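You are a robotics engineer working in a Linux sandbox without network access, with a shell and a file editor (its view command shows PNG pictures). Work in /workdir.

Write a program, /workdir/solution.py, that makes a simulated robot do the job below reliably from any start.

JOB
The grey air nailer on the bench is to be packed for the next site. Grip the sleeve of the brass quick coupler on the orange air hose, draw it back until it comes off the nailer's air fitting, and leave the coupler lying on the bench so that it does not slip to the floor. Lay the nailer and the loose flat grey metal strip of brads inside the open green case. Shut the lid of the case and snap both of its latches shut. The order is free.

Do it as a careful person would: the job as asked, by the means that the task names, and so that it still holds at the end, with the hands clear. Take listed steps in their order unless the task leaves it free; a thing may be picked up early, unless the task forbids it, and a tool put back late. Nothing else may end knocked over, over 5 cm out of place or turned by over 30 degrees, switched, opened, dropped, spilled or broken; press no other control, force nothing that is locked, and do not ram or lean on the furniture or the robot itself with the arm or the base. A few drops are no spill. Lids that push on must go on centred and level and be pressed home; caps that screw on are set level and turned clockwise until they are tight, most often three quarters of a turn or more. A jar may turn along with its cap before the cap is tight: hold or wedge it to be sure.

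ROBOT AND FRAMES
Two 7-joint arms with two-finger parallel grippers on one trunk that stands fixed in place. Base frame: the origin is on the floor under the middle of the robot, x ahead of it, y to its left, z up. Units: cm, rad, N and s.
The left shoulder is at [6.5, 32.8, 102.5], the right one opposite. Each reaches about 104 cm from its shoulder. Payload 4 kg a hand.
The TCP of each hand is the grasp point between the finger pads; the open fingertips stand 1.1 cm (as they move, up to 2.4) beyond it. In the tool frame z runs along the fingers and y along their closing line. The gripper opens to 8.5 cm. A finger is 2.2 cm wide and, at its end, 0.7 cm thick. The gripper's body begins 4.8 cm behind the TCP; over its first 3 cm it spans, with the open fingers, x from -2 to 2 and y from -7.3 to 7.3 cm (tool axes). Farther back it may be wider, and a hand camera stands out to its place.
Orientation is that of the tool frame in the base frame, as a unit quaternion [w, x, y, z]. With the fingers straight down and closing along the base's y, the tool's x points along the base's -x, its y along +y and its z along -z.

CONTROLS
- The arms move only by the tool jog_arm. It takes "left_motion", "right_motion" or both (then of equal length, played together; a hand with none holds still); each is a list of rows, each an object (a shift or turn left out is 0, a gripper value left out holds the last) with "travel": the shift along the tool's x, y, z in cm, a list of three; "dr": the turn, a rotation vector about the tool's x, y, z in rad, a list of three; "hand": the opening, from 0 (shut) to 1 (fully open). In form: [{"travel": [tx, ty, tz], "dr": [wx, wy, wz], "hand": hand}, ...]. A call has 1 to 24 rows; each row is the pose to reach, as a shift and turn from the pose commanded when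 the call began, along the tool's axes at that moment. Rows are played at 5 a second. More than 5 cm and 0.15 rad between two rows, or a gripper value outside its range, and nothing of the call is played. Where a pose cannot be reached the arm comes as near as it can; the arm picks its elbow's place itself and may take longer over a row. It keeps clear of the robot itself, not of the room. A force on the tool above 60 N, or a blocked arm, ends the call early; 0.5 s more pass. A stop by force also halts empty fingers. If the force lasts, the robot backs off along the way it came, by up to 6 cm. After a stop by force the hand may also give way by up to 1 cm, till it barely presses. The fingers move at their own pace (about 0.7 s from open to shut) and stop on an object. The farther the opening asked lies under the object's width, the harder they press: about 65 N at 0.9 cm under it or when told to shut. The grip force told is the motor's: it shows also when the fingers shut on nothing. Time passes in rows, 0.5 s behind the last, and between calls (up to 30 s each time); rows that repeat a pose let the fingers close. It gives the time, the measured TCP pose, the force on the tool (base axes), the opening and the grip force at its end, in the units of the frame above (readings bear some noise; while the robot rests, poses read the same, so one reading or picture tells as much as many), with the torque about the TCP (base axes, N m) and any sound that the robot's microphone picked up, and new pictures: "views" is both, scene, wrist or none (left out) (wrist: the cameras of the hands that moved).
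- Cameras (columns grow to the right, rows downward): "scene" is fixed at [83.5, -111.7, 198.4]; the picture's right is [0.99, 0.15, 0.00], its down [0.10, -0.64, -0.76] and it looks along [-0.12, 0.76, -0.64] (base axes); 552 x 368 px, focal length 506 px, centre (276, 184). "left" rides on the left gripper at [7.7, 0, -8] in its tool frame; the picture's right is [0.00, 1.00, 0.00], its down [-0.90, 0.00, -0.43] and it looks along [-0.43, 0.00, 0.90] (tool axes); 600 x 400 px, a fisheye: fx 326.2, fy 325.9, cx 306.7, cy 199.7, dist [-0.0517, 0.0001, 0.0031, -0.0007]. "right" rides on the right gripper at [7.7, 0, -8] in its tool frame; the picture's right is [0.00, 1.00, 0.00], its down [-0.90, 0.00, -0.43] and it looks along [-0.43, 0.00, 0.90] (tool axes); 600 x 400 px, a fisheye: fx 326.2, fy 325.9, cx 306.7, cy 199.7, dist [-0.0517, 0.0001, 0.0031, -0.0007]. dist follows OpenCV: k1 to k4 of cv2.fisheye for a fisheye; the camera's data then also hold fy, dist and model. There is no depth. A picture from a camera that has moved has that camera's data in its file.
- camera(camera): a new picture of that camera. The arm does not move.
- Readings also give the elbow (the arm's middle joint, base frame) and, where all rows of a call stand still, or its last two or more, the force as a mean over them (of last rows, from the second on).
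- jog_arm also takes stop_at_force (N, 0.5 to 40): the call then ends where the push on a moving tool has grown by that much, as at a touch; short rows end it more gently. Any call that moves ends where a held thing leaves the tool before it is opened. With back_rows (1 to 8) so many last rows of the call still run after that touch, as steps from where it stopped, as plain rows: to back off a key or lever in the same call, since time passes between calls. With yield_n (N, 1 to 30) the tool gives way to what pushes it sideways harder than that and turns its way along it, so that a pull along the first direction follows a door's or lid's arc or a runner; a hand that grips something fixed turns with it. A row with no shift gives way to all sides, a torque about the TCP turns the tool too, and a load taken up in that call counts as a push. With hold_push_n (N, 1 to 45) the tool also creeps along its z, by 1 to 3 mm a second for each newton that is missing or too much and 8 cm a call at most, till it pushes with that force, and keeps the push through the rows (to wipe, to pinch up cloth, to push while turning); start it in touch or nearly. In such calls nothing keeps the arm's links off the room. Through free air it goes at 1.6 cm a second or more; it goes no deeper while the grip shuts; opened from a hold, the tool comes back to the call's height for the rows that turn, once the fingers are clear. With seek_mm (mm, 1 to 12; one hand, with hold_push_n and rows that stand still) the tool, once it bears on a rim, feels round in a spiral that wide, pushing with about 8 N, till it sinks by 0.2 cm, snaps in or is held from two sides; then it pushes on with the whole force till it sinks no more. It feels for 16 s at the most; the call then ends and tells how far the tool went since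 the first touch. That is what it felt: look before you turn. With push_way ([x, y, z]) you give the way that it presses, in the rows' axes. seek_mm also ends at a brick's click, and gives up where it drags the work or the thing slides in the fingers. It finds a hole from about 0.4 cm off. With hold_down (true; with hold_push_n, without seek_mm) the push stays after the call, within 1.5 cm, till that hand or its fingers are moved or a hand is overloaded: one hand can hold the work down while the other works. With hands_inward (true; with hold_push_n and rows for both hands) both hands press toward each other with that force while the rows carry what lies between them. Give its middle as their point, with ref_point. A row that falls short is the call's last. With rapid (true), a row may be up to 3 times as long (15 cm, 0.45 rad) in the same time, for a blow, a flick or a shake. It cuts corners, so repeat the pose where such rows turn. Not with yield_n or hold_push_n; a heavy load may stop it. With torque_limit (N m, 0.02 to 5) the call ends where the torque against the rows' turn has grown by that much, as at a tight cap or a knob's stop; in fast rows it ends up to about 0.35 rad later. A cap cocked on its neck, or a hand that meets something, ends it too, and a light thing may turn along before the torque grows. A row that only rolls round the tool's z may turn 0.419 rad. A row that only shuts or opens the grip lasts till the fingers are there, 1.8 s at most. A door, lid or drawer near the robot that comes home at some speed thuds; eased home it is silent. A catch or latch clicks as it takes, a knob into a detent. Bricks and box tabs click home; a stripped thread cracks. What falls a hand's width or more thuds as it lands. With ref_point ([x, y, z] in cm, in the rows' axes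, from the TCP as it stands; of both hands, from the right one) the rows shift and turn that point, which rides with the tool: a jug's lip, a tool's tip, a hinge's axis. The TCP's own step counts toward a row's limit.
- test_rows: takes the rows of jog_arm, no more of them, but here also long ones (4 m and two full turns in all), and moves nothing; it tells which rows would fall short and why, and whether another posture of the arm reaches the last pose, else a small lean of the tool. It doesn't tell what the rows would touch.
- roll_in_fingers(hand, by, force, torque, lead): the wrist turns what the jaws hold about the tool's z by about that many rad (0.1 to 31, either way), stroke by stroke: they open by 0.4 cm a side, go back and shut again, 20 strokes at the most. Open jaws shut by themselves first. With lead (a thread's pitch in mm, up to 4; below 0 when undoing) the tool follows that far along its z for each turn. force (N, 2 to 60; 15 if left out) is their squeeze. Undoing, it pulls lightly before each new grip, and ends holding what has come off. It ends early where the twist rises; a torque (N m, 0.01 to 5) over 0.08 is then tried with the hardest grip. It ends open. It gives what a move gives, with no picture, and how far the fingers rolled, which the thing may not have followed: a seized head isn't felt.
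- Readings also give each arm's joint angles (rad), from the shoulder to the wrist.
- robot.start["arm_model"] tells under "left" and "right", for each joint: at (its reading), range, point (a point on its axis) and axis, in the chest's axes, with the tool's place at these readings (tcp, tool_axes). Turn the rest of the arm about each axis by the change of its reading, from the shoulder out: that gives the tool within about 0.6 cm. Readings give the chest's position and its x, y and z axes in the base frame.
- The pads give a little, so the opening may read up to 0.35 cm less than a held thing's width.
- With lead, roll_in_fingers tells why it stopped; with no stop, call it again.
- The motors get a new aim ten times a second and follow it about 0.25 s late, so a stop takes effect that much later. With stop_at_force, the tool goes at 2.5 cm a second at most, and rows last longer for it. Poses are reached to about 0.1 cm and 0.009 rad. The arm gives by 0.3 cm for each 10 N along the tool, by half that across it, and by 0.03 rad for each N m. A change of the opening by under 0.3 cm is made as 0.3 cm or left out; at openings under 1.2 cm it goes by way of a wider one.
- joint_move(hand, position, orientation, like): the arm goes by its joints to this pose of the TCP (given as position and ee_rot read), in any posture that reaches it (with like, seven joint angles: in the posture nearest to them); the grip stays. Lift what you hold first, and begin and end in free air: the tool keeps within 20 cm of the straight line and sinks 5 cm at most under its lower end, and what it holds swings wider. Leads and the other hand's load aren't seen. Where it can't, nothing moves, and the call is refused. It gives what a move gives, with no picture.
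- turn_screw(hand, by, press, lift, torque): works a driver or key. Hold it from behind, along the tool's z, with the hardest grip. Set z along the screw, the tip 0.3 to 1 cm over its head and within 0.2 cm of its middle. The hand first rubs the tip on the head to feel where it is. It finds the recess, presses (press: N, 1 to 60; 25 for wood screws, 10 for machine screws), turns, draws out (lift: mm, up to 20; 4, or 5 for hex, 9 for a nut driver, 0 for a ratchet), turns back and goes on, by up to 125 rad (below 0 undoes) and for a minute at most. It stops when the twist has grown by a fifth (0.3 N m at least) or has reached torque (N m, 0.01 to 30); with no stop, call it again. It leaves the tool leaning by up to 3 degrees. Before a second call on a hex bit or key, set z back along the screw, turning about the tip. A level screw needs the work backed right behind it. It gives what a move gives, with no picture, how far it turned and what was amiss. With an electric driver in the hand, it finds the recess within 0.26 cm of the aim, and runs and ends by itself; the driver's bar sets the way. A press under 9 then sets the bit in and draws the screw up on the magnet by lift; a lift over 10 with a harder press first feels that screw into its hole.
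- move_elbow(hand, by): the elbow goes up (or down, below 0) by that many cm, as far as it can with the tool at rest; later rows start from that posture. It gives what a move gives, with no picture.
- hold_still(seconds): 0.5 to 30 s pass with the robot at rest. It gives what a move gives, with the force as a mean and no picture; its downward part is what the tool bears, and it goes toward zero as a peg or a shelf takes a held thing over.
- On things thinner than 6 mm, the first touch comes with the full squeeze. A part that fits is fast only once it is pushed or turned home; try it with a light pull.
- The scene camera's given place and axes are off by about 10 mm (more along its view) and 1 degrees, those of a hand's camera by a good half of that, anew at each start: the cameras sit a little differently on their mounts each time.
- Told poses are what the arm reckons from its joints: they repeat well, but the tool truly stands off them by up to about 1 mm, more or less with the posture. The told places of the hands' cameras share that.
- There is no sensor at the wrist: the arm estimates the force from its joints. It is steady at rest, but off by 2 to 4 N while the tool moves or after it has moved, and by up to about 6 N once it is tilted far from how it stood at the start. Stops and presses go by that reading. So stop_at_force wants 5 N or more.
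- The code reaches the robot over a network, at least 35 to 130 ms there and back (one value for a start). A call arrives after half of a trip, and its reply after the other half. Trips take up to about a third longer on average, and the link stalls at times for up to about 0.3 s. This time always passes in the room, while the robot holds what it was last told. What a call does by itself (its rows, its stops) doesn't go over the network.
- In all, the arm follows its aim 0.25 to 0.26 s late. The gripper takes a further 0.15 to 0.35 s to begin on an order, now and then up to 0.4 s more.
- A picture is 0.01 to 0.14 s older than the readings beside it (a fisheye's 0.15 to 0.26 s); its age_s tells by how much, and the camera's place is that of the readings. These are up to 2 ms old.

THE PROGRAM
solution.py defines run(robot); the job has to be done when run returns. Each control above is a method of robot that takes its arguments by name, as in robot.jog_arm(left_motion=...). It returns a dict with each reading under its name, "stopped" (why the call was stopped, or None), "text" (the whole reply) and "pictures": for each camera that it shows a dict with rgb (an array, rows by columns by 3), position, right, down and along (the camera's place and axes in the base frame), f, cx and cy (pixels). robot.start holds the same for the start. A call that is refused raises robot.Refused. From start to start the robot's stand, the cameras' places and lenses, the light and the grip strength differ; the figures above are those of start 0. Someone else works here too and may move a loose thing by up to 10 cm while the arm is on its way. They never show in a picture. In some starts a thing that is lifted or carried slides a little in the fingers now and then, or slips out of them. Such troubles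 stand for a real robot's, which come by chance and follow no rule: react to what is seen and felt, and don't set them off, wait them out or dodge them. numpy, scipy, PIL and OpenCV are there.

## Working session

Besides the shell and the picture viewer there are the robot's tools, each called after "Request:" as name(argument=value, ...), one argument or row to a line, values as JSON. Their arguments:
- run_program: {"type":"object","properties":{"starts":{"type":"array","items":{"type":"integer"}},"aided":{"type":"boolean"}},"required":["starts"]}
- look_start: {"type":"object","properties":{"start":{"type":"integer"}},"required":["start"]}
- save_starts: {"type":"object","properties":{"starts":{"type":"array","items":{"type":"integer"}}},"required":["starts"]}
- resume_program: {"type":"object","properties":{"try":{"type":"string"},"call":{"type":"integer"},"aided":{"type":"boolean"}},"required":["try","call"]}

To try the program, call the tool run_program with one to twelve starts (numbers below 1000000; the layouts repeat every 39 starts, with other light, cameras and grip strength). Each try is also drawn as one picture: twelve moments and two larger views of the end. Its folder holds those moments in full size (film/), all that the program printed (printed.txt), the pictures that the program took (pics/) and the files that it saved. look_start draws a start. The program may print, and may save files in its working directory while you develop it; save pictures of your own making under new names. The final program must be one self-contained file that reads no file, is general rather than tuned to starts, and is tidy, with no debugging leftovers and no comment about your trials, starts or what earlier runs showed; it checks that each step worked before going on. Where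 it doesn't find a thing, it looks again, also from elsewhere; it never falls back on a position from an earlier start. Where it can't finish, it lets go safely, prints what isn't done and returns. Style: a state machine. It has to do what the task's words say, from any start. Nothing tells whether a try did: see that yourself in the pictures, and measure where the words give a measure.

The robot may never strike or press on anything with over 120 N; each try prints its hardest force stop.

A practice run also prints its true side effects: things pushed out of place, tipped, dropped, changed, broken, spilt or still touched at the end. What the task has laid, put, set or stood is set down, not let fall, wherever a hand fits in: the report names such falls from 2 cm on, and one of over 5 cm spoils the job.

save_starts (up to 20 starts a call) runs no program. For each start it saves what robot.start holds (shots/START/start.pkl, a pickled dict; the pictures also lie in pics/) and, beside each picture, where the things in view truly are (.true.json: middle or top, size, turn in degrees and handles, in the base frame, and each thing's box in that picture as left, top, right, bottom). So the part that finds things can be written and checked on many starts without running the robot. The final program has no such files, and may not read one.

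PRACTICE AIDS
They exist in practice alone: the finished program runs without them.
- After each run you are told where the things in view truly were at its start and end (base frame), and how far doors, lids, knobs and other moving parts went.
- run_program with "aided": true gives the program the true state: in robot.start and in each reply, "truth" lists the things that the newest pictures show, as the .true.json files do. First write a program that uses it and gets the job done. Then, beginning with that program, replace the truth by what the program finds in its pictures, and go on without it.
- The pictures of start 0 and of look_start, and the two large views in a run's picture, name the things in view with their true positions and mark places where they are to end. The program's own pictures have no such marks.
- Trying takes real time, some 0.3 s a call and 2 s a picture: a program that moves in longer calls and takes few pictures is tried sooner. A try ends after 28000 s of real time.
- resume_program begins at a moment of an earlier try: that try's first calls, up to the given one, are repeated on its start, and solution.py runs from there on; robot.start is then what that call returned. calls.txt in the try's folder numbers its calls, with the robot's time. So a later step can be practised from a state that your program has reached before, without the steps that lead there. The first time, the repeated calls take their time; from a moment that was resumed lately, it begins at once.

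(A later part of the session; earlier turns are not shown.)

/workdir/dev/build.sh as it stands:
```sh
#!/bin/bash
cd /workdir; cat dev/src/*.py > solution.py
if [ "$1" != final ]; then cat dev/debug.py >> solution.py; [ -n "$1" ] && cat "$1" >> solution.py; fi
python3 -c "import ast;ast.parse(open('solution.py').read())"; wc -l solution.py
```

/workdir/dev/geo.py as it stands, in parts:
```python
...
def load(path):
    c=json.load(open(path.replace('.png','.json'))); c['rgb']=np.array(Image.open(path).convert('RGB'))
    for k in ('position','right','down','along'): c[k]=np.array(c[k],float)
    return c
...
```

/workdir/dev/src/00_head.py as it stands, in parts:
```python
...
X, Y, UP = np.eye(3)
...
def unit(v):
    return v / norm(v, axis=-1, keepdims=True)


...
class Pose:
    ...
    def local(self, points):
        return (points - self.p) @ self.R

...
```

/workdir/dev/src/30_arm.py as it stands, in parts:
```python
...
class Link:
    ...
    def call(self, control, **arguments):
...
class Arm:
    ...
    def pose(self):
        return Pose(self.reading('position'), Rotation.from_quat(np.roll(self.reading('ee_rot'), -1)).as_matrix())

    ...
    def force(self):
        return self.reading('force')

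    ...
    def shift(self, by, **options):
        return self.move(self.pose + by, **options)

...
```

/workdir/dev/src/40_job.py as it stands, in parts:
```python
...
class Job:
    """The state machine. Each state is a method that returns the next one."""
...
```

```bash
cd /workdir; python3 dev/summ2.py 026 | cut -c1-330
```

```text
026_start11 survey:OP=.77/.41 survey:NA=.88/.28 survey:ST=1 slide_s:ST=1/1/.98/.93/.95 stow_st:OP=.75/.72 stow_st:ST=.93/.98 grip_na:NA=.85/.53 area=1.0/9.7/9.0 stow_na:OP=.75/.69 stow_na:NA=.45/.58/.56 snap_la:SH=.91/.83
   plan>8 {'grip_nailer': 8.8} clicks [('15.1', '5.74', '6.3'), ('12.6', '5.74', '4.5')] ['LT:snap_latch']
026_start12 survey:OP=.88/.75 survey:NA=.90/.41 survey:ST=.99 slide_s:ST=1/1/1/1/.97 stow_st:OP=.86/.83 stow_st:ST=.93/1 grip_na:NA=.81/.46/.88/.80/.47/.90/.81/.41/.92/.84/.41 area=7.6/7.5/0.7/0.0/0.2/0.5 stow_na:OP=.84/.82 stow_na:NA=.51/.58/.58 snap_la:SH=.81/.80
   plan>8 {'grip_nailer': 8.9, 'uncouple': 8.4} clicks [('21.2', '4.88', '12.6'), ('20.5', '4.8', '15.1')] ['!! SETBACK uncouple the coupler does not come off', '!! SETBACK uncouple the coupler does not come off', ">> ['heard: thud, thud']", '!! SETBACK uncouple the coupler does not lie where it was put', 'LT:snap_latch', 'LT:sn
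026_start13 survey:OP=.78/.70 survey:NA=.80/.41 survey:ST=1 slide_s:ST=.98/.98/1/1/.95 stow_st:OP=.79/.84 stow_st:ST=.93/1 grip_na:NA=.78/.56 area=1.5/9.0/8.4 stow_na:OP=.78/.77 stow_na:NA=.55/.72 snap_la:SH=.88/.88
   plan>8 {'shut_lid': 8.4, 'raise_latch': 10.1} clicks [('17.2', '5.79', '7.7'), ('17.1', '5.79', '7.8')] ['LT:slide_strip']
026_start14 survey:OP=.84/.56 survey:NA=.92/.44 survey:ST=1 slide_s:ST=1/1/.98/.97/.95 stow_st:OP=.83/.81 stow_st:ST=.93/.95 grip_na:NA=.80/.48 area=1.0/9.5/10.1 stow_na:OP=.77/.81 stow_na:NA=.58/.55/.57 snap_la:SH=.84/.82
   plan>8 {'grip_nailer': 8.6} clicks [('16.4', '5.64', '7.5'), ('18.2', '4.6', '18.0')] [">> ['heard: thud']", 'LT:snap_latch', 'LT:snap_latch']
026_start15 survey:OP=.75/.53 survey:NA=.80/.47 survey:ST=1 slide_s:ST=1/1/1/1/.93 stow_st:OP=.71/.70 stow_st:ST=.93/1 grip_na:NA=.85/.41 area=1.4/9.8/9.8 stow_na:OP=.72/.74 stow_na:NA=.45/.64 snap_la:SH=.94/.78
   plan>8 {'shut_lid': 8.4, 'raise_latch': 10.2} clicks [('21.9', '4.95', '14.9'), ('19.0', '5.15', '9.5')] ['LT:slide_strip', 'LT:snap_latch', 'LT:snap_latch']
026_start16 survey:OP=.94/.57 survey:NA=.93/.53 survey:ST=1 slide_s:ST=1/1/1/1/.90 stow_st:OP=.91/.86 stow_st:ST=.90/1 grip_na:NA=.75/.50 area=1.3/8.3/9.0 stow_na:OP=.83/.83 stow_na:NA=.51/.60 snap_la:SH=.82/.77
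   plan>8 {'grip_nailer': 9.3} clicks [('14.2', '4.55', '20.9'), ('16.7', '5.14', '8.4')] [">> ['heard: thud']", 'LT:snap_latch', 'LT:snap_latch', 'LT:snap_latch', 'LT:snap_latch']
026_start17 survey:OP=.56/.64 survey:NA=.84/.51 survey:ST=1 slide_s:ST=.98/1/.98/1/.95 stow_st:OP=.57/.57/.64 stow_st:ST=.90/1 grip_na:NA=.85/.49 area=1.5/9.4/9.1 stow_na:OP=.53/.53/.53/.53 stow_na:NA=.53/.71 snap_la:SH=.56/.56/.68
   plan>8 {'shut_lid': 8.3, 'raise_latch': 9.5} clicks [('25.1', '4.81', '11.2'), ('8.3', '6.32', '3.5')] ['LT:snap_latch']
026_start18 survey:OP=.80/.65 survey:NA=.87/.65 survey:ST=1 slide_s:ST=1/1/.96/.90/.95 stow_st:OP=.80/.73 stow_st:ST=.90/.95 grip_na:NA=.75/.38 area=1.1/9.3/8.7 stow_na:OP=.79/.71 stow_na:NA=.51/.50/.52 snap_la:SH=.84/.80
   plan>8 {'grip_nailer': 8.5} clicks [('14.2', '5.81', '5.8'), ('13.5', '5.72', '4.8')] [">> ['heard: thud']", 'LT:snap_latch']
026_start19 survey:OP=.88/.54 survey:NA=.79/.52 survey:ST=.99 slide_s:ST=.98/.98/.98/1/.95 stow_st:OP=.86/.88 stow_st:ST=.93/1 grip_na:NA=.84/.51 area=1.2/8.2/8.9 stow_na:OP=.83/.83 stow_na:NA=.52/.74 snap_la:SH=.85/.87
   plan>8 {'shut_lid': 8.5, 'raise_latch': 9.7} clicks [('18.5', '5.24', '8.8'), ('19.7', '5.04', '9.1')] ['LT:slide_strip', 'LT:snap_latch', 'LT:snap_latch']
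026_start20 survey:OP=.96/.46 survey:NA=.95/.42 survey:ST=.98 slide_s:ST=1/.91/.97/.95/.95 stow_st:OP=.93/.75 stow_st:ST=.90/1 grip_na:NA=.77/.49 area=0.6/9.2/8.9 stow_na:OP=.94/.86 stow_na:NA=.61/.54/.56 snap_la:SH=.74/.74
   plan>8 {'grip_nailer': 9.1, 'uncouple': 8.1} clicks [('18.3', '5.07', '20.2'), ('19.1', '4.83', '9.9')] ['LT:snap_latch']
026_start21 survey:OP=.76/.57 survey:NA=.83/.51 survey:ST=1 slide_s:ST=1/1/1/1/.95 stow_st:OP=.77/.83 stow_st:ST=.90/1 grip_na:NA=.86/.46 area=1.2/10.1/10.2 stow_na:OP=.76/.75 stow_na:NA=.60/.70 snap_la:SH=.77/.77
   plan>8 {'shut_lid': 8.5, 'raise_latch': 10.2} clicks [('18.3', '5.85', '7.4'), ('18.5', '5.29', '9.7')] ['LT:slide_strip', 'LT:snap_latch']
026_start22 survey:OP=.96/.44 survey:NA=.94/.32 survey:ST=.97 slide_s:ST=1/1/1/1/1 stow_st:OP=.94/.91 stow_st:ST=.93/1 grip_na:NA=.86/.51 area=1.3/9.4/9.0 stow_na:OP=.96/.87 stow_na:NA=.45/.57/.58 snap_la:SH=.78/.70
   plan>8 {'grip_nailer': 8.6} clicks [('19.2', '5.33', '10.5'), ('27.4', '4.03', '11.7')] ['LT:snap_latch', 'LT:snap_latch']
```

```bash
cd /workdir; for d in runs/02[256]_*; do echo -n "$d "; sed -n '/== uncouple/,/heard: pop/p' $d/trace.txt | grep -E "jog.* l p=" | tail -n +4 | head -5 | sed -E 's/.*F=\[([^]]*)\].*/\1/' | awk -F, '{printf "%.0f ", sqrt($1*$1+$2*$2)}'; echo; done; for s in 14 16 18; do grep -B3 thud runs/026_start$s/trace.txt | grep -v truth| cut -c1-170; grep -E "^==|thud" runs/026_start$s/trace.txt | grep -B1 thud | head -1; done; grep -E "^  \[(98|113|114)\]" runs/026_start12/trace.txt; head -c 1500 runs/026_start12/calls.txt
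```

```text
runs/022_start1 1 
runs/022_start3 24 1 
runs/022_start4 27 1 
runs/022_start5 24 28 32 34 2 
runs/025_start10 1 
runs/025_start4 25 2 
runs/025_start6 23 29 1 
runs/025_start7 25 2 
runs/025_start8 23 1 
runs/025_start9 25 2 
runs/026_start11 25 30 32 2 
runs/026_start12 23 31 34 33 36 
runs/026_start13 0 
runs/026_start14 24 32 33 34 1 
runs/026_start15 1 
runs/026_start16 26 3 
runs/026_start17 1 
runs/026_start18 24 0 
runs/026_start19 27 36 1 
runs/026_start20 23 1 
runs/026_start21 29 1 
runs/026_start22 26 33 35 36 3 
  [150] jog 12 t=260.1 r p=[75.26, -10.91, 125.0] F=[-2.2, 0.8, -1.6] w=4.99 g=0.0 q=[0.87, 0.4, 0.53, 1.38, 0.85, 0.43, -1.64] 
  [151] jog 13 t=263.4 r p=[67.97, -28.36, 103.14] F=[0.5, 2.1, -2.3] w=4.99 g=0.2 q=[-0.93, 0.78, -1.02, 1.7, -0.6, 0.42, 0.04] 
  [152] jog 12 t=266.5 r p=[67.95, -28.75, 100.2] F=[-0.7, 3.0, -1.1] w=4.99 g=0.1 q=[-0.93, 0.89, -1.01, 1.66, -0.57, 0.49, 0.11] 
      >> ['heard: thud']
== shut_lid after call 133 clock 236.0 cpu 12
  [150] jog 13 t=255.0 r p=[67.8, -28.55, 103.27] F=[-3.0, -0.2, -2.2] w=5.0 g=0.6 q=[-0.95, 0.79, -1.06, 1.71, -0.53, 0.4, -0.02] 
  [151] jog 12 t=258.0 r p=[67.83, -28.81, 100.44] F=[0.1, 3.3, 0.1] w=5.0 g=0.2 q=[-0.96, 0.91, -1.06, 1.67, -0.5, 0.47, 0.05] 
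      >> ['heard: thud']
== shut_lid after call 132 clock 228.7 cpu 12
  [147] jog 12 t=251.4 r p=[75.22, -11.19, 125.11] F=[0.7, -0.7, 0.8] w=5.0 g=0.1 q=[0.84, 0.4, 0.49, 1.38, 0.86, 0.44, -1.64] 
  [148] jog 13 t=254.7 r p=[67.87, -28.51, 102.93] F=[0.7, 1.9, 1.3] w=5.0 g=0.3 q=[-0.95, 0.81, -1.06, 1.71, -0.54, 0.4, -0.0] 
  [149] jog 11 t=257.5 r p=[67.79, -28.81, 100.23] F=[1.4, 2.5, 0.5] w=5.0 g=0.1 q=[-0.96, 0.91, -1.05, 1.67, -0.51, 0.46, 0.06] 
      >> ['heard: thud']
== shut_lid after call 130 clock 227.5 cpu 12
  [98] jog 2 t=169.4 r p=[52.79, 17.16, 92.61] F=[-0.2, 2.3, 4.3] w=3.6 g=68.7 q=[0.82, 1.08, -0.01, 0.45, 0.01, 1.61, -1.6] 
  [113] jog 1 t=199.8 r p=[48.97, 20.88, 92.37] F=[-4.7, -0.8, -0.7] w=3.56 g=69.0 q=[0.84, 1.09, -0.05, 0.44, -0.05, 1.6, -1.64] STOP stopped in row 1 (right hand): the force on the tool changed by as much as was asked; the commanded pose now l
  [114] jog 2 t=201.2 r p=[48.97, 20.88, 92.37] F=[-2.5, 0.6, -0.9] w=5.6 g=0.2 q=[0.84, 1.09, -0.05, 0.44, -0.05, 1.6, -1.64] 
1 1.1 s hold_still
2 1.1 s camera
3 11.4 s joint_move
4 14.5 s joint_move
5 17.3 s joint_move
6 18.3 s hold_still
7 18.4 s camera
8 24.7 s joint_move
9 25.7 s hold_still
10 25.8 s camera
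11 29.6 s joint_move
12 30.6 s hold_still
13 30.6 s camera
14 34.9 s joint_move
15 35.9 s hold_still
16 36.0 s camera
17 43.7 s joint_move
18 44.8 s hold_still
19 44.8 s camera
20 51.1 s joint_move
21 52.1 s hold_still
22 52.1 s camera
23 55.2 s joint_move
24 56.9 s jog_arm
25 57.9 s jog_arm
26 60.0 s jog_arm
27 62.8 s jog_arm
28 63.6 s jog_arm
29 64.3 s jog_arm
30 65.7 s jog_arm
31 67.8 s jog_arm
32 71.8 s jog_arm
33 72.5 s jog_arm
34 73.2 s jog_arm
35 74.2 s jog_arm
36 76.1 s joint_move
37 78.0 s jog_arm
38 79.1 s hold_still
39 79.1 s camera
40 81.8 s joint_move
41 83.2 s jog_arm
42 84.3 s hold_still
43 84.3 s camera
44 86.3 s jog_arm
45 87.8 s jog_arm
46 88.5 s jog_arm
47 95.7 s jog_arm
48 98.1 s jog_arm
49 99.1 s jog_arm
50 100.2 s jog_arm
51 101.9 s joint_move
52 103.5 s jog_arm
53 104.5 s hold_still
54 104.5 s camera
55 106.0 s joint_move
56 107.0 s jog_arm
57 108.0 s hold_still
58 108.1 s camera
59 110.0 s jog_arm
60 111.5 s jog_arm
61 112.2 s jog_arm
62 114.4 s jog_arm
63 115.3 s jog_arm
64 116.3 s jog_arm
65 118.2 s joint_move
66 120.2 s jog_arm
67 121.2 s hold_still
68 121.2 s camera
69 122.3 s hold_still
70 122.3 s camera
71 126.6 s joint_move
72 128.0 s jog_arm
73 129.1 s hold_still
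74 129.1 s camera
75 131.7 s jog_arm
76 133.2 s jog_arm
77 135.8 s jog_arm
78 139.9 s jog_arm
79 14
```

```bash
cd /workdir; cat dev/x2.py; cat > dev/x4.py <<'EOF'
def show(J,tag):
    L,R=J.left,J.right
    print(tag,'L',L.pose.p,L.force,'R',R.pose.p,R.force,R.pose.z,R.joints,J.link.sounds)
def run(robot):
    robot.start.setdefault('arm_model', _pickle.load(open('/workdir/shots/12/start.pkl','rb'))['arm_model']) if 'arm_model' not in robot.start else None
    J=Job(robot); L,R=J.left,J.right
    x=unit(np.array([-1,1,0.]))
    show(J,'start')
    def rows(arm,by,n):
        p=arm.pose
        return [{'travel':p.local(p.p+by*(k+1)/n).tolist()} for k in range(n)]
    J.link.call('jog_arm',left_motion=rows(L,5*x,10)); show(J,'pull5')
    J.link.call('hold_still',seconds=1); show(J,'still')
    J.link.call('hold_still',seconds=1); show(J,'still')
EOF
dev/build.sh dev/x4.py
```

```text
def run(robot):
    _resume(robot,'snap_latch',[*LATCH_PIVOTS,'coupler on the bench'],lid_open=False,sleeve=Pose((38,24.4,91.4)),mounts=dict(right=[-0.58,0.15,-0.47,-0.23,-0.71,0.23],scene=[-0.08,-1,-0.9,0.31,0.02,0.65]))
1272 solution.py
```

Request:
resume_program(
  try="026_start12",
  call=103,
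  aided=true,
)

```text
start 12: the program ran to its end; ended at 191 s after 3 calls; force stops 0; side effects: nailer is still touched; air coupler is still touched; picture: runs/027_start12/film.png
truly, at the start (base frame, cm): air hose coupler middle [44.6, 25.4, 93.0], turned -135.0 degrees; brad nailer middle [50.5, 13.9, 93.0], turned -135.0 degrees; sanding case middle [77.3, -14.4, 94.2], turned -27.0 degrees; brad strip middle [32.5, 15.6, 90.1], turned 135.0 degrees; sanding case lid middle [85.8, 2.4, 111.7], turned to 100.0 degrees (shut 0.0, open 100.0); sanding case latch middle [61.3, -21.9, 95.7], turned to 70.0 degrees (shut 0.0, open 70.0); sanding case latch middle [80.6, -31.7, 95.7], turned to 70.0 degrees (shut 0.0, open 70.0); nailer magazine cover middle [44.9, 10.5, 93.8], slid to 0.0 (shut 0.0, open 12.5); driver bit middle [67.9, 37.0, 121.5], turned 46.0 degrees; nailer trigger middle [52.7, 12.7, 93.0], slid to -0.0 (shut 0.0, open 0.7); driver bit middle [69.9, 36.2, 121.5], turned 34.0 degrees; driver bit middle [71.6, 34.6, 121.5], turned 43.0 degrees; driver bit middle [73.4, 32.9, 121.5], turned 40.0 degrees; driver bit middle [74.5, 30.6, 121.5], turned 42.0 degrees; nailer safety nose middle [48.8, 2.1, 93.0], slid to -0.0 (shut 0.0, open 0.7); driver bit middle [77.0, 29.5, 121.5], turned 64.0 degrees
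truly, at the end (base frame, cm): air hose coupler middle [42.0, 27.8, 93.2], turned -134.0 degrees; brad nailer middle [48.0, 16.3, 93.1], turned -134.0 degrees; sanding case middle [77.3, -14.4, 94.2], turned -27.0 degrees; brad strip middle [72.8, -11.2, 90.5], turned -117.0 degrees; sanding case lid middle [85.8, 2.4, 111.7], turned to 100.0 degrees (shut 0.0, open 100.0); sanding case latch middle [61.3, -21.9, 95.7], turned to 70.0 degrees (shut 0.0, open 70.0); sanding case latch middle [80.6, -31.7, 95.7], turned to 70.0 degrees (shut 0.0, open 70.0); nailer trigger middle [50.3, 15.2, 93.1], slid to -0.0 (shut 0.0, open 0.7); nailer magazine cover middle [42.5, 12.9, 93.9], slid to 0.0 (shut 0.0, open 12.5); nailer safety nose middle [46.5, 4.5, 93.0], slid to -0.0 (shut 0.0, open 0.7); driver bit middle [67.9, 37.0, 121.5], turned 46.0 degrees; driver bit middle [69.9, 36.2, 121.5], turned 34.0 degrees; driver bit middle [71.6, 34.6, 121.5], turned 43.0 degrees; driver bit middle [74.5, 30.6, 121.5], turned 42.0 degrees; driver bit middle [73.4, 32.9, 121.5], turned 40.0 degrees; driver bit middle [77.0, 29.5, 121.5], turned 64.0 degrees
truly, parts that move: sanding case lid turns from 0 (shut) to 100 (open) degrees: 100 at the start, 100 to 100 on the way, 100 at the end; sanding case latch turns from 0 (shut) to 70 (open) degrees: 70 at the start, 70 to 70 on the way, 70 at the end; sanding case latch turns from 0 (shut) to 70 (open) degrees: 70 at the start, 70 to 70 on the way, 70 at the end; nailer magazine cover slides from 0 (shut) to 125 (open) mm: 0 at the start, 0 to 0 on the way, 0 at the end; nailer trigger slides from 0 (shut) to 7 (open) mm: -0 at the start, -0 to -0 on the way, -0 at the end; nailer safety nose slides from 0 (shut) to 7 (open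) mm: -0 at the start, -0 to -0 on the way, -0 at the end
start L [43.88 25.89 93.53] [ 1.3  0.  -0.8] R [52.82 17.18 92.44] [-2.3  1.  -0.6] [-0.  0. -1.] [ 0.81  1.08 -0.01  0.45  0.01  1.61 -1.59] []
pull5 L [41.33 28.35 93.73] [ 20.5 -26.9  -5.2] R [50.34 19.62 92.53] [-22.   24.3   1.3] [-0.03  0.03 -1.  ] [ 0.85  1.09 -0.02  0.43 -0.02  1.61 -1.62] []
still L [41.33 28.36 93.73] [ 20.2 -26.8  -4.6] R [50.34 19.62 92.53] [-21.6  24.9   1.4] [-0.03  0.03 -1.  ] [ 0.85  1.09 -0.02  0.43 -0.02  1.62 -1.62] []
still L [41.33 28.37 93.74] [ 20.1 -26.8  -4.7] R [50.34 19.62 92.53] [-21.6  24.8   1.4] [-0.03  0.03 -1.  ] [ 0.85  1.09 -0.02  0.43 -0.02  1.62 -1.62] []
```

```bash
cd /workdir; cat > dev/x4.py <<'EOF'
def show(J,tag):
    L,R=J.left,J.right
    print(tag,'L',L.pose.p,L.force,'R',R.pose.p,R.force,R.joints,J.link.sounds)
def run(robot):
    J=Job(robot); L,R=J.left,J.right
    x=unit(np.array([-1,1,0.]))
    show(J,'start')
    def rows(arm,by,n):
        p=arm.pose
        return [{'travel':p.local(p.p+by*(k+1)/n).tolist()} for k in range(n)]
    for k in range(4):
        r=J.link.call('jog_arm',left_motion=rows(L,1.5*x,4),right_motion=rows(R,-1.5*x,4)); show(J,'both'); print(r['text'].split('\n')[0][:300])
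        if J.link.sounds or r['stopped']: break
    print([l for l in r['text'].split('\n') if 'allow' in l])
EOF
dev/build.sh dev/x4.py
```

```text
1272 solution.py
```

Request:
resume_program(
  try="026_start12",
  call=103,
)

```text
start 12: the program ran to its end; ended at 189 s after 2 calls; force stops 0; side effects: nailer is still touched; air coupler is still touched; picture: runs/028_start12/film.png
truly, at the start (base frame, cm): air hose coupler middle [44.6, 25.4, 93.0], turned -135.0 degrees; brad nailer middle [50.5, 13.9, 93.0], turned -135.0 degrees; sanding case middle [77.3, -14.4, 94.2], turned -27.0 degrees; brad strip middle [32.5, 15.6, 90.1], turned 135.0 degrees; sanding case lid middle [85.8, 2.4, 111.7], turned to 100.0 degrees (shut 0.0, open 100.0); sanding case latch middle [61.3, -21.9, 95.7], turned to 70.0 degrees (shut 0.0, open 70.0); sanding case latch middle [80.6, -31.7, 95.7], turned to 70.0 degrees (shut 0.0, open 70.0); nailer magazine cover middle [44.9, 10.5, 93.8], slid to 0.0 (shut 0.0, open 12.5); driver bit middle [67.9, 37.0, 121.5], turned 46.0 degrees; nailer trigger middle [52.7, 12.7, 93.0], slid to -0.0 (shut 0.0, open 0.7); driver bit middle [69.9, 36.2, 121.5], turned 34.0 degrees; driver bit middle [71.6, 34.6, 121.5], turned 43.0 degrees; driver bit middle [73.4, 32.9, 121.5], turned 40.0 degrees; driver bit middle [74.5, 30.6, 121.5], turned 42.0 degrees; nailer safety nose middle [48.8, 2.1, 93.0], slid to -0.0 (shut 0.0, open 0.7); driver bit middle [77.0, 29.5, 121.5], turned 64.0 degrees
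truly, at the end (base frame, cm): air hose coupler middle [43.6, 26.3, 93.2], turned -134.0 degrees; brad nailer middle [49.6, 14.8, 93.1], turned -134.0 degrees; sanding case middle [77.3, -14.4, 94.2], turned -27.0 degrees; brad strip middle [72.8, -11.2, 90.5], turned -117.0 degrees; sanding case lid middle [85.8, 2.4, 111.7], turned to 100.0 degrees (shut 0.0, open 100.0); sanding case latch middle [61.3, -21.9, 95.7], turned to 70.0 degrees (shut 0.0, open 70.0); sanding case latch middle [80.6, -31.7, 95.7], turned to 70.0 degrees (shut 0.0, open 70.0); nailer trigger middle [51.9, 13.6, 93.1], slid to -0.0 (shut 0.0, open 0.7); nailer magazine cover middle [44.1, 11.3, 93.9], slid to 0.0 (shut 0.0, open 12.5); nailer safety nose middle [48.1, 3.0, 93.0], slid to -0.0 (shut 0.0, open 0.7); driver bit middle [67.9, 37.0, 121.5], turned 46.0 degrees; driver bit middle [69.9, 36.2, 121.5], turned 34.0 degrees; driver bit middle [71.6, 34.6, 121.5], turned 43.0 degrees; driver bit middle [74.5, 30.6, 121.5], turned 42.0 degrees; driver bit middle [73.4, 32.9, 121.5], turned 40.0 degrees; driver bit middle [77.0, 29.5, 121.5], turned 64.0 degrees
truly, parts that move: sanding case lid turns from 0 (shut) to 100 (open) degrees: 100 at the start, 100 to 100 on the way, 100 at the end; sanding case latch turns from 0 (shut) to 70 (open) degrees: 70 at the start, 70 to 70 on the way, 70 at the end; sanding case latch turns from 0 (shut) to 70 (open) degrees: 70 at the start, 70 to 70 on the way, 70 at the end; nailer magazine cover slides from 0 (shut) to 125 (open) mm: 0 at the start, 0 to 0 on the way, 0 at the end; nailer trigger slides from 0 (shut) to 7 (open) mm: -0 at the start, -0 to -0 on the way, -0 at the end; nailer safety nose slides from 0 (shut) to 7 (open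) mm: -0 at the start, -0 to -0 on the way, -0 at the end
start L [43.88 25.89 93.53] [ 1.3  0.  -0.8] R [52.82 17.18 92.44] [-2.3  1.  -0.6] [ 0.81  1.08 -0.01  0.45  0.01  1.61 -1.59] []
both L [43.55 26.21 93.61] [ 15.9 -17.2  -2.4] R [52.54 17.53 92.47] [-15.4  17.5  -0.2] [ 0.81  1.08 -0.02  0.45  0.    1.61 -1.59] []
clock: 187.1
both L [42.89 26.84 93.7 ] [ 0.5 -2.4 -4.5] R [51.95 18.05 92.51] [-5.1  1.  -0.6] [ 0.8   1.09 -0.04  0.44 -0.03  1.62 -1.59] []
clock: 188.9
["left joints allow a turn about the tool's z of: [6.283, -0.873]", "right joints allow a turn about the tool's z of: [1.571, -4.712]"]
```

```bash
cd /workdir; cat runs/028_start12/trace.txt | cut -c1-400;  cat > dev/x4.py <<'EOF'
def show(J,tag):
    L,R=J.left,J.right
    print(tag,'L',L.pose.p,L.force,'R',R.pose.p,R.force,R.joints,J.link.sounds,J.link.readings.get('stopped'))
def run(robot):
    J=Job(robot); L,R=J.left,J.right
    x=unit(np.array([-1,1,0.]))
    show(J,'start')
    def rows(arm,by,n):
        p=arm.pose
        return [{'travel':p.local(p.p+by*(k+1)/n).tolist()} for k in range(n)]
    R.shift(-0.5*UP); show(J,'press')
    R.shift(-0.5*UP); show(J,'press')
    R.shift(-0.5*UP); show(J,'press')
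    for k in range(5):
        r=J.link.call('jog_arm',left_motion=rows(L,1.5*x,4)); show(J,'pull')
        if J.link.sounds or r['stopped']: break
EOF
dev/build.sh dev/x4.py
```

```text
  [1] jog 4 t=187.1 l p=[43.55, 26.21, 93.61] F=[15.9, -17.2, -2.4] w=2.16 g=70.6 q=[-0.26, 0.21, -0.34, 2.08, -0.16, 0.67, -2.31] 
  [1] jog 4 t=187.1 r p=[52.54, 17.53, 92.47] F=[-15.4, 17.5, -0.2] w=3.56 g=67.9 q=[0.82, 1.08, -0.02, 0.44, 0.0, 1.61, -1.59] 
  [2] jog 4 t=188.9 l p=[42.89, 26.84, 93.7] F=[0.5, -2.4, -4.5] w=2.16 g=70.5 q=[-0.29, 0.18, -0.34, 2.11, -0.2, 0.66, -2.26] STOP stopped in row 4 (right hand): the arm was blocked; the commanded pose is now the measured one
  [2] jog 4 t=188.9 r p=[51.95, 18.05, 92.51] F=[-5.1, 1.0, -0.6] w=3.56 g=68.4 q=[0.8, 1.09, -0.04, 0.44, -0.03, 1.62, -1.59] STOP stopped in row 4 (right hand): the arm was blocked; the commanded pose is now the measured one
      >> ['stops so far: 1']
1274 solution.py
```

Request:
resume_program(
  try="026_start12",
  call=103,
)

```text
start 12: the program ran to its end; ended at 193 s after 7 calls; force stops 0; side effects: nailer is still touched; air coupler is still touched; picture: runs/029_start12/film.png
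truly, at the start (base frame, cm): air hose coupler middle [44.6, 25.4, 93.0], turned -135.0 degrees; brad nailer middle [50.5, 13.9, 93.0], turned -135.0 degrees; sanding case middle [77.3, -14.4, 94.2], turned -27.0 degrees; brad strip middle [32.5, 15.6, 90.1], turned 135.0 degrees; sanding case lid middle [85.8, 2.4, 111.7], turned to 100.0 degrees (shut 0.0, open 100.0); sanding case latch middle [61.3, -21.9, 95.7], turned to 70.0 degrees (shut 0.0, open 70.0); sanding case latch middle [80.6, -31.7, 95.7], turned to 70.0 degrees (shut 0.0, open 70.0); nailer magazine cover middle [44.9, 10.5, 93.8], slid to 0.0 (shut 0.0, open 12.5); driver bit middle [67.9, 37.0, 121.5], turned 46.0 degrees; nailer trigger middle [52.7, 12.7, 93.0], slid to -0.0 (shut 0.0, open 0.7); driver bit middle [69.9, 36.2, 121.5], turned 34.0 degrees; driver bit middle [71.6, 34.6, 121.5], turned 43.0 degrees; driver bit middle [73.4, 32.9, 121.5], turned 40.0 degrees; driver bit middle [74.5, 30.6, 121.5], turned 42.0 degrees; nailer safety nose middle [48.8, 2.1, 93.0], slid to -0.0 (shut 0.0, open 0.7); driver bit middle [77.0, 29.5, 121.5], turned 64.0 degrees
truly, at the end (base frame, cm): air hose coupler middle [40.3, 29.5, 93.0], turned -134.0 degrees; brad nailer middle [50.8, 13.7, 93.0], turned -135.0 degrees; sanding case middle [77.3, -14.4, 94.2], turned -27.0 degrees; brad strip middle [72.8, -11.2, 90.5], turned -117.0 degrees; sanding case lid middle [85.8, 2.4, 111.7], turned to 100.0 degrees (shut 0.0, open 100.0); sanding case latch middle [61.3, -21.9, 95.7], turned to 70.0 degrees (shut 0.0, open 70.0); sanding case latch middle [80.6, -31.7, 95.7], turned to 70.0 degrees (shut 0.0, open 70.0); nailer trigger middle [53.0, 12.6, 93.0], slid to -0.0 (shut 0.0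, open 0.7); nailer magazine cover middle [45.3, 10.3, 93.8], slid to -0.0 (shut 0.0, open 12.5); nailer safety nose middle [49.2, 2.0, 93.0], slid to -0.0 (shut 0.0, open 0.7); driver bit middle [67.9, 37.0, 121.5], turned 46.0 degrees; driver bit middle [74.5, 30.6, 121.5], turned 42.0 degrees; driver bit middle [71.6, 34.6, 121.5], turned 43.0 degrees; driver bit middle [69.9, 36.2, 121.5], turned 34.0 degrees; driver bit middle [73.4, 32.9, 121.5], turned 40.0 degrees; driver bit middle [77.0, 29.5, 121.5], turned 64.0 degrees
truly, parts that move: sanding case lid turns from 0 (shut) to 100 (open) degrees: 100 at the start, 100 to 100 on the way, 100 at the end; sanding case latch turns from 0 (shut) to 70 (open) degrees: 70 at the start, 70 to 70 on the way, 70 at the end; sanding case latch turns from 0 (shut) to 70 (open) degrees: 70 at the start, 70 to 70 on the way, 70 at the end; nailer magazine cover slides from 0 (shut) to 125 (open) mm: 0 at the start, 0 to 0 on the way, -0 at the end; nailer trigger slides from 0 (shut) to 7 (open) mm: -0 at the start, -0 to -0 on the way, -0 at the end; nailer safety nose slides from 0 (shut) to 7 (open) mm: -0 at the start, -0 to -0 on the way, -0 at the end
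start L [43.88 25.89 93.53] [ 1.3  0.  -0.8] R [52.82 17.18 92.44] [-2.3  1.  -0.6] [ 0.81  1.08 -0.01  0.45  0.01  1.61 -1.59] [] None
press L [43.88 25.9  93.52] [0.2 0.1 0.3] R [52.81 17.19 92.42] [-2.   1.3  4.7] [ 0.81  1.08 -0.01  0.45  0.01  1.6  -1.59] [] None
press L [43.87 25.9  93.52] [ 1.3  0.7 -0.8] R [52.81 17.2  92.4 ] [-5.3 -2.3  9.1] [ 0.81  1.08 -0.01  0.45  0.01  1.61 -1.59] [] None
press L [43.87 25.9  93.52] [0.5 0.9 0. ] R [52.8  17.2  92.36] [-1.9  0.4 14.5] [ 0.81  1.08 -0.01  0.46  0.01  1.6  -1.59] [] None
pull L [43.33 26.49 93.51] [ 10.2 -12.   -1.6] R [52.31 17.78 92.33] [-8.7  7.  11.3] [ 0.82  1.09 -0.01  0.45  0.01  1.61 -1.6 ] [] None
pull L [42.56 27.21 93.5 ] [ 17.9 -18.9  -2.1] R [51.57 18.51 92.33] [-15.1  16.8  11.5] [ 0.83  1.09 -0.02  0.45  0.    1.61 -1.61] [] None
pull L [41.79 27.97 93.53] [ 22.5 -28.6  -5.2] R [50.83 19.24 92.32] [-20.7  22.7   8.6] [ 0.84  1.09 -0.02  0.45 -0.01  1.6  -1.62] [] None
pull L [39.65 30.1  93.58] [-0.7 -2.4 -1.1] R [53.16 17.01 92.3 ] [-1.4  0.1 12.2] [ 0.81  1.08 -0.01  0.45  0.01  1.6  -1.59] ['heard: pop'] None
```

```bash
cd /workdir; cat > dev/x4.py <<'EOF'
def show(J,tag):
    L,R=J.left,J.right
    print(tag,'L',L.pose.p,L.force,round(norm(L.force[:2])),'R',R.pose.p,R.force,round(norm(R.force[:2])),R.joints,J.link.sounds,J.link.readings.get('stopped'))
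def run(robot):
    J=Job(robot); L,R=J.left,J.right
    x=unit(np.array([1,-1,0.]))
    def rows(arm,by,n):
        p=arm.pose
        return [{'travel':p.local(p.p+by*(k+1)/n).tolist()} for k in range(n)]
    R.shift(-4*UP,touch=25); show(J,'press')
    for k in range(6):
        r=J.link.call('jog_arm',left_motion=rows(L,1.5*x,4)); show(J,'push')
        if J.link.sounds or r['stopped']: break
EOF
dev/build.sh dev/x4.py
```

```text
1271 solution.py
```

Request:
resume_program(
  try="026_start12",
  call=103,
)

```text
start 12: the program ran to its end; ended at 196 s after 7 calls; force stops 0; side effects: nailer is still touched; air coupler is still touched; picture: runs/030_start12/film.png
truly, at the start (base frame, cm): air hose coupler middle [44.6, 25.4, 93.0], turned -135.0 degrees; brad nailer middle [50.5, 13.9, 93.0], turned -135.0 degrees; sanding case middle [77.3, -14.4, 94.2], turned -27.0 degrees; brad strip middle [32.5, 15.6, 90.1], turned 135.0 degrees; sanding case lid middle [85.8, 2.4, 111.7], turned to 100.0 degrees (shut 0.0, open 100.0); sanding case latch middle [61.3, -21.9, 95.7], turned to 70.0 degrees (shut 0.0, open 70.0); sanding case latch middle [80.6, -31.7, 95.7], turned to 70.0 degrees (shut 0.0, open 70.0); nailer magazine cover middle [44.9, 10.5, 93.8], slid to 0.0 (shut 0.0, open 12.5); driver bit middle [67.9, 37.0, 121.5], turned 46.0 degrees; nailer trigger middle [52.7, 12.7, 93.0], slid to -0.0 (shut 0.0, open 0.7); driver bit middle [69.9, 36.2, 121.5], turned 34.0 degrees; driver bit middle [71.6, 34.6, 121.5], turned 43.0 degrees; driver bit middle [73.4, 32.9, 121.5], turned 40.0 degrees; driver bit middle [74.5, 30.6, 121.5], turned 42.0 degrees; nailer safety nose middle [48.8, 2.1, 93.0], slid to -0.0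 (shut 0.0, open 0.7); driver bit middle [77.0, 29.5, 121.5], turned 64.0 degrees
truly, at the end (base frame, cm): air hose coupler middle [47.1, 22.6, 93.0], turned -135.0 degrees; brad nailer middle [53.1, 11.1, 93.0], turned -135.0 degrees; sanding case middle [77.3, -14.4, 94.2], turned -27.0 degrees; brad strip middle [72.8, -11.2, 90.5], turned -117.0 degrees; sanding case lid middle [85.8, 2.4, 111.7], turned to 100.0 degrees (shut 0.0, open 100.0); sanding case latch middle [61.3, -21.9, 95.7], turned to 70.0 degrees (shut 0.0, open 70.0); sanding case latch middle [80.6, -31.7, 95.7], turned to 70.0 degrees (shut 0.0, open 70.0); nailer trigger middle [55.4, 9.9, 93.0], slid to -0.0 (shut 0.0, open 0.7); nailer magazine cover middle [47.6, 7.7, 93.8], slid to 0.0 (shut 0.0, open 12.5); nailer safety nose middle [51.5, -0.7, 93.0], slid to -0.0 (shut 0.0, open 0.7); driver bit middle [67.9, 37.0, 121.5], turned 46.0 degrees; driver bit middle [74.5, 30.6, 121.5], turned 42.0 degrees; driver bit middle [69.9, 36.2, 121.5], turned 34.0 degrees; driver bit middle [73.4, 32.9, 121.5], turned 40.0 degrees; driver bit middle [71.6, 34.6, 121.5], turned 43.0 degrees; driver bit middle [77.0, 29.5, 121.5], turned 64.0 degrees
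truly, parts that move: sanding case lid turns from 0 (shut) to 100 (open) degrees: 100 at the start, 100 to 100 on the way, 100 at the end; sanding case latch turns from 0 (shut) to 70 (open) degrees: 70 at the start, 70 to 70 on the way, 70 at the end; sanding case latch turns from 0 (shut) to 70 (open) degrees: 70 at the start, 70 to 70 on the way, 70 at the end; nailer magazine cover slides from 0 (shut) to 125 (open) mm: 0 at the start, 0 to 0 on the way, 0 at the end; nailer trigger slides from 0 (shut) to 7 (open) mm: -0 at the start, -0 to -0 on the way, -0 at the end; nailer safety nose slides from 0 (shut) to 7 (open) mm: -0 at the start, -0 to -0 on the way, -0 at the end
press L [43.86 25.89 93.52] [ 1.6  0.7 -1.3] 2 R [52.8  17.19 92.39] [-5.7 -1.2  1.2] 6 [ 0.81  1.08 -0.01  0.45  0.01  1.6  -1.59] [] stopped in row 1 (right hand): the force on the tool changed by as much as was asked; the commanded pose now lies on the row's line, as far along as the tool got
push L [44.48 25.35 93.52] [-9.9 10.9  2. ] 15 R [53.38 16.63 92.38] [ 0.9 -3.7  0.6] 4 [ 0.81  1.09 -0.01  0.45  0.01  1.61 -1.59] [] None
push L [45.15 24.74 93.5 ] [-16.8  19.    4.3] 25 R [53.99 16.01 92.38] [  7.  -11.   -0.3] 13 [ 0.8   1.09 -0.    0.45  0.01  1.61 -1.58] [] None
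push L [45.91 24.   93.45] [-25.7  26.1   4.2] 37 R [54.63 15.35 92.37] [ 15.7 -17.4  -0.4] 23 [ 0.79  1.08  0.    0.45  0.02  1.61 -1.58] [] None
push L [46.65 23.21 93.26] [-22.7  27.9   0.7] 36 R [54.78 15.18 92.39] [ 15.3 -20.7  -1.7] 26 [ 0.79  1.08  0.    0.45  0.02  1.61 -1.58] [] None
push L [47.54 22.23 93.14] [-22.3  26.8  -0.7] 35 R [55.09 14.79 92.37] [ 14.8 -20.3   0.6] 25 [ 0.79  1.08  0.    0.46  0.04  1.61 -1.57] [] None
push L [48.3  21.39 93.07] [-20.8  28.1  -2.5] 35 R [55.34 14.47 92.39] [ 11.6 -24.1   0. ] 27 [ 0.79  1.08  0.    0.46  0.05  1.6  -1.57] [] None
```

```bash
cd /workdir; cut -c1-200 runs/030_start12/trace.txt | grep " l p"; for s in 022_start5 026_start11 026_start14 026_start19 026_start22; do sed -n '/== uncouple/,/heard: pop/p' runs/$s/trace.txt | grep -E "jog.* l p=|truth air" | tail -n 7 | sed 's/ q=.*//' | cut -c1-120 | tr '\n' '|' | sed 's/  */ /g; s/truth air hose coupler/C/g'; echo; echo; done
```

```text
  [2] jog 4 t=188.9 l p=[44.48, 25.35, 93.52] F=[-9.9, 10.9, 2.0] w=2.16 g=71.1 q=[-0.22, 0.23, -0.33, 2.04, -0.13, 0.69, -2.37] 
  [3] jog 4 t=190.2 l p=[45.15, 24.74, 93.5] F=[-16.8, 19.0, 4.3] w=2.16 g=71.0 q=[-0.18, 0.26, -0.32, 2.01, -0.11, 0.7, -2.41] 
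  [4] jog 4 t=191.5 l p=[45.91, 24.0, 93.45] F=[-25.7, 26.1, 4.2] w=2.16 g=70.7 q=[-0.15, 0.28, -0.32, 1.98, -0.09, 0.72, -2.45] 
  [5] jog 4 t=192.9 l p=[46.65, 23.21, 93.26] F=[-22.7, 27.9, 0.7] w=2.16 g=70.4 q=[-0.12, 0.3, -0.31, 1.95, -0.07, 0.73, -2.48] 
  [6] jog 4 t=194.2 l p=[47.54, 22.23, 93.14] F=[-22.3, 26.8, -0.7] w=2.16 g=70.3 q=[-0.08, 0.33, -0.3, 1.91, -0.06, 0.74, -2.52] 
  [7] jog 4 t=195.6 l p=[48.3, 21.39, 93.07] F=[-20.8, 28.1, -2.5] w=2.16 g=71.2 q=[-0.05, 0.35, -0.29, 1.88, -0.05, 0.76, -2.55] 
 [104] jog 2 t=194.7 l p=[38.68, 24.28, 94.16] F=[19.7, -20.3, -0.1] w=2.16 g=64.7| C [39.1, 23.7, 93.1] -135.0 90| [105] jog 3 t=195.9 l p=[38.07, 24.93, 94.17] F=[20.0, -24.5, -3.6] w=2.16 g=65.2| C [38.5, 24.3, 93.1] -135.0 90| [106] jog 3 t=197.2 l p=[37.36, 25.63, 94.22] F=[21.3, -26.6, -3.3] w=2.16 g=65.4| C [37.8, 25.0, 93.2] -135.0 90| [107] jog 2 t=198.2 l p=[35.69, 27.27, 94.09] F=[2.4, 0.1, -0.4] w=2.16 g=64.6|

 [104] jog 7 t=198.5 l p=[38.96, 23.73, 94.1] F=[15.9, -19.0, 0.8] w=2.17 g=66.0| C [39.5, 23.2, 93.0] -134.0 90| [105] jog 2 t=199.6 l p=[38.44, 24.22, 94.2] F=[19.2, -22.4, 0.0] w=2.17 g=65.9| C [39.0, 23.6, 93.1] -134.0 90| [106] jog 3 t=200.8 l p=[37.76, 24.9, 94.22] F=[20.9, -24.7, -0.3] w=2.17 g=65.5| C [38.4, 24.3, 93.1] -134.0 90| [107] jog 2 t=201.8 l p=[36.09, 26.5, 94.09] F=[0.4, -1.6, 0.3] w=2.17 g=65.9|

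 [104] jog 3 t=194.1 l p=[38.48, 24.24, 93.69] F=[21.3, -24.2, 0.1] w=2.16 g=52.7| C [39.0, 23.8, 93.1] -134.0 90| [105] jog 3 t=195.3 l p=[37.88, 24.91, 93.75] F=[21.0, -26.1, 0.4] w=2.16 g=52.9| C [38.4, 24.4, 93.2] -134.0 90| [106] jog 3 t=196.5 l p=[37.22, 25.55, 93.79] F=[22.5, -25.8, -3.0] w=2.16 g=52.7| C [37.8, 25.1, 93.2] -134.0 90| [107] jog 3 t=197.8 l p=[35.48, 27.22, 93.66] F=[0.3, -1.4, -1.9] w=2.16 g=52.4|

 [103] jog 2 t=200.3 l p=[44.43, -7.9, 93.86] F=[-2.1, 0.7, -0.6] w=2.16 g=56.5| C [44.5, -8.6, 93.0] -180.0 90| [104] jog 6 t=202.1 l p=[44.09, -6.37, 93.91] F=[0.1, -27.3, -1.3] w=2.16 g=56.4| C [44.2, -7.0, 93.1] -179.0 90| [105] jog 2 t=203.1 l p=[44.02, -5.87, 93.96] F=[1.4, -35.8, -1.6] w=2.2 g=56.9| C [44.2, -6.5, 93.1] -179.0 90| [106] jog 2 t=204.1 l p=[44.5, -2.87, 93.87] F=[-0.1, 0.7, -1.0] w=2.2 g=56.7|

 [104] jog 2 t=195.3 l p=[38.63, 24.04, 93.7] F=[19.8, -26.4, 0.5] w=2.15 g=70.7| C [39.1, 23.7, 93.2] -134.0 90| [105] jog 3 t=196.7 l p=[38.08, 24.69, 93.78] F=[20.5, -28.8, -1.1] w=2.15 g=70.8| C [38.5, 24.4, 93.2] -135.0 90| [106] jog 2 t=197.7 l p=[37.33, 25.41, 93.83] F=[22.1, -28.4, -2.1] w=2.15 g=70.3| C [37.8, 25.1, 93.3] -135.0 89| [107] jog 2 t=198.8 l p=[35.59, 27.07, 93.6] F=[2.8, 0.0, 0.6] w=2.15 g=71.2|
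```

View /workdir/runs/030_start12/film.png

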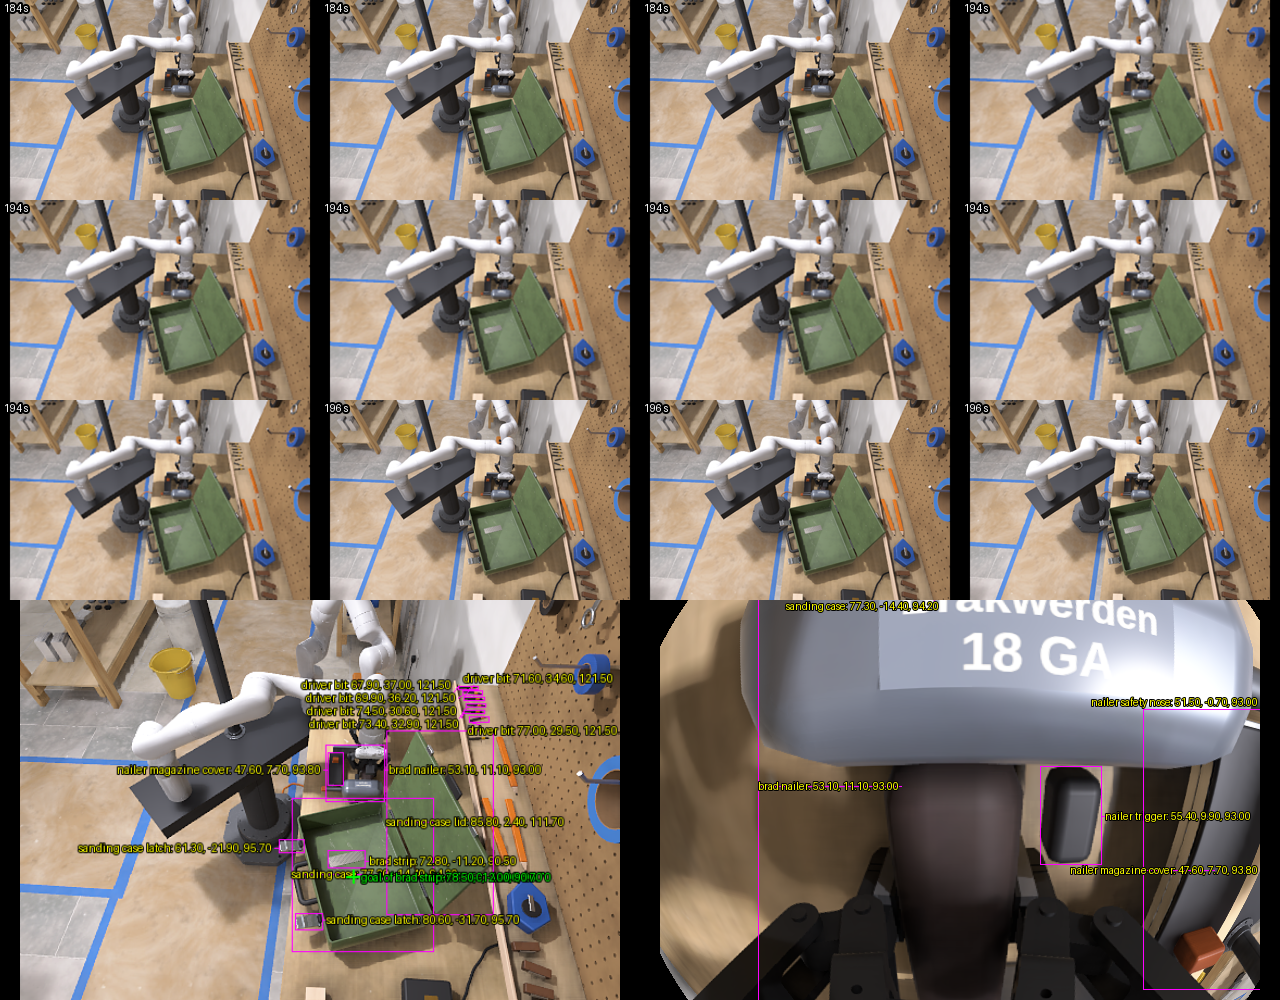

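```bash
cd /workdir; cat > dev/x4.py <<'EOF'
def show(J,tag):
    L,R=J.left,J.right
    print(tag,'L',L.pose.p,L.force,round(norm(L.force[:2])),'R',R.pose.p,R.force,round(norm(R.force[:2])),J.link.sounds,J.link.readings.get('stopped'))
def run(robot):
    J=Job(robot); L,R=J.left,J.right
    x=unit(np.array([-1,1,0.]))
    L.shift(3*x,stride=0.5); show(J,'pull')
    for k in range(2):
        L.shift(2.5*x); show(J,'tug')
        if J.link.sounds: break
EOF
dev/build.sh dev/x4.py
```

```text
1268 solution.py
```

Request:
resume_program(
  try="026_start12",
  call=103,
)

```text
start 12: the program ran to its end; ended at 189 s after 3 calls; force stops 0; side effects: nailer is still touched; air coupler is still touched; picture: runs/031_start12/film.png
truly, at the start (base frame, cm): air hose coupler middle [44.6, 25.4, 93.0], turned -135.0 degrees; brad nailer middle [50.5, 13.9, 93.0], turned -135.0 degrees; sanding case middle [77.3, -14.4, 94.2], turned -27.0 degrees; brad strip middle [32.5, 15.6, 90.1], turned 135.0 degrees; sanding case lid middle [85.8, 2.4, 111.7], turned to 100.0 degrees (shut 0.0, open 100.0); sanding case latch middle [61.3, -21.9, 95.7], turned to 70.0 degrees (shut 0.0, open 70.0); sanding case latch middle [80.6, -31.7, 95.7], turned to 70.0 degrees (shut 0.0, open 70.0); nailer magazine cover middle [44.9, 10.5, 93.8], slid to 0.0 (shut 0.0, open 12.5); driver bit middle [67.9, 37.0, 121.5], turned 46.0 degrees; nailer trigger middle [52.7, 12.7, 93.0], slid to -0.0 (shut 0.0, open 0.7); driver bit middle [69.9, 36.2, 121.5], turned 34.0 degrees; driver bit middle [71.6, 34.6, 121.5], turned 43.0 degrees; driver bit middle [73.4, 32.9, 121.5], turned 40.0 degrees; driver bit middle [74.5, 30.6, 121.5], turned 42.0 degrees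; nailer safety nose middle [48.8, 2.1, 93.0], slid to -0.0 (shut 0.0, open 0.7); driver bit middle [77.0, 29.5, 121.5], turned 64.0 degrees
truly, at the end (base frame, cm): air hose coupler middle [39.9, 29.8, 93.3], turned -135.0 degrees; brad nailer middle [45.9, 18.3, 93.1], turned -135.0 degrees; sanding case middle [77.3, -14.4, 94.2], turned -27.0 degrees; brad strip middle [72.8, -11.2, 90.5], turned -117.0 degrees; sanding case lid middle [85.8, 2.4, 111.7], turned to 100.0 degrees (shut 0.0, open 100.0); sanding case latch middle [61.3, -21.9, 95.7], turned to 70.0 degrees (shut 0.0, open 70.0); sanding case latch middle [80.6, -31.7, 95.7], turned to 70.0 degrees (shut 0.0, open 70.0); nailer trigger middle [48.1, 17.1, 93.1], slid to -0.0 (shut 0.0, open 0.7); nailer magazine cover middle [40.3, 14.9, 93.9], slid to 0.0 (shut 0.0, open 12.5); nailer safety nose middle [44.2, 6.5, 93.0], slid to -0.0 (shut 0.0, open 0.7); driver bit middle [67.9, 37.0, 121.5], turned 46.0 degrees; driver bit middle [69.9, 36.2, 121.5], turned 34.0 degrees; driver bit middle [71.6, 34.6, 121.5], turned 43.0 degrees; driver bit middle [73.4, 32.9, 121.5], turned 40.0 degrees; driver bit middle [74.5, 30.6, 121.5], turned 42.0 degrees; driver bit middle [77.0, 29.5, 121.5], turned 64.0 degrees
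truly, parts that move: sanding case lid turns from 0 (shut) to 100 (open) degrees: 100 at the start, 100 to 100 on the way, 100 at the end; sanding case latch turns from 0 (shut) to 70 (open) degrees: 70 at the start, 70 to 70 on the way, 70 at the end; sanding case latch turns from 0 (shut) to 70 (open) degrees: 70 at the start, 70 to 70 on the way, 70 at the end; nailer magazine cover slides from 0 (shut) to 125 (open) mm: 0 at the start, 0 to 0 on the way, 0 at the end; nailer trigger slides from 0 (shut) to 7 (open) mm: -0 at the start, -0 to -0 on the way, -0 at the end; nailer safety nose slides from 0 (shut) to 7 (open) mm: -0 at the start, -0 to -0 on the way, -0 at the end
pull L [42.47 27.27 93.58] [ 15.8 -17.4  -2.3] 24 R [51.46 18.58 92.46] [-16.1  16.8   0.4] 23 [] None
tug L [40.95 28.67 93.77] [ 22.2 -27.2  -4. ] 35 R [49.96 19.9  92.52] [-21.2  24.9  -0.4] 33 [] None
tug L [39.17 30.45 93.8 ] [ 19.3 -28.1  -2.9] 34 R [48.31 21.48 92.51] [-21.7  27.1  -1.1] 35 [] None
```

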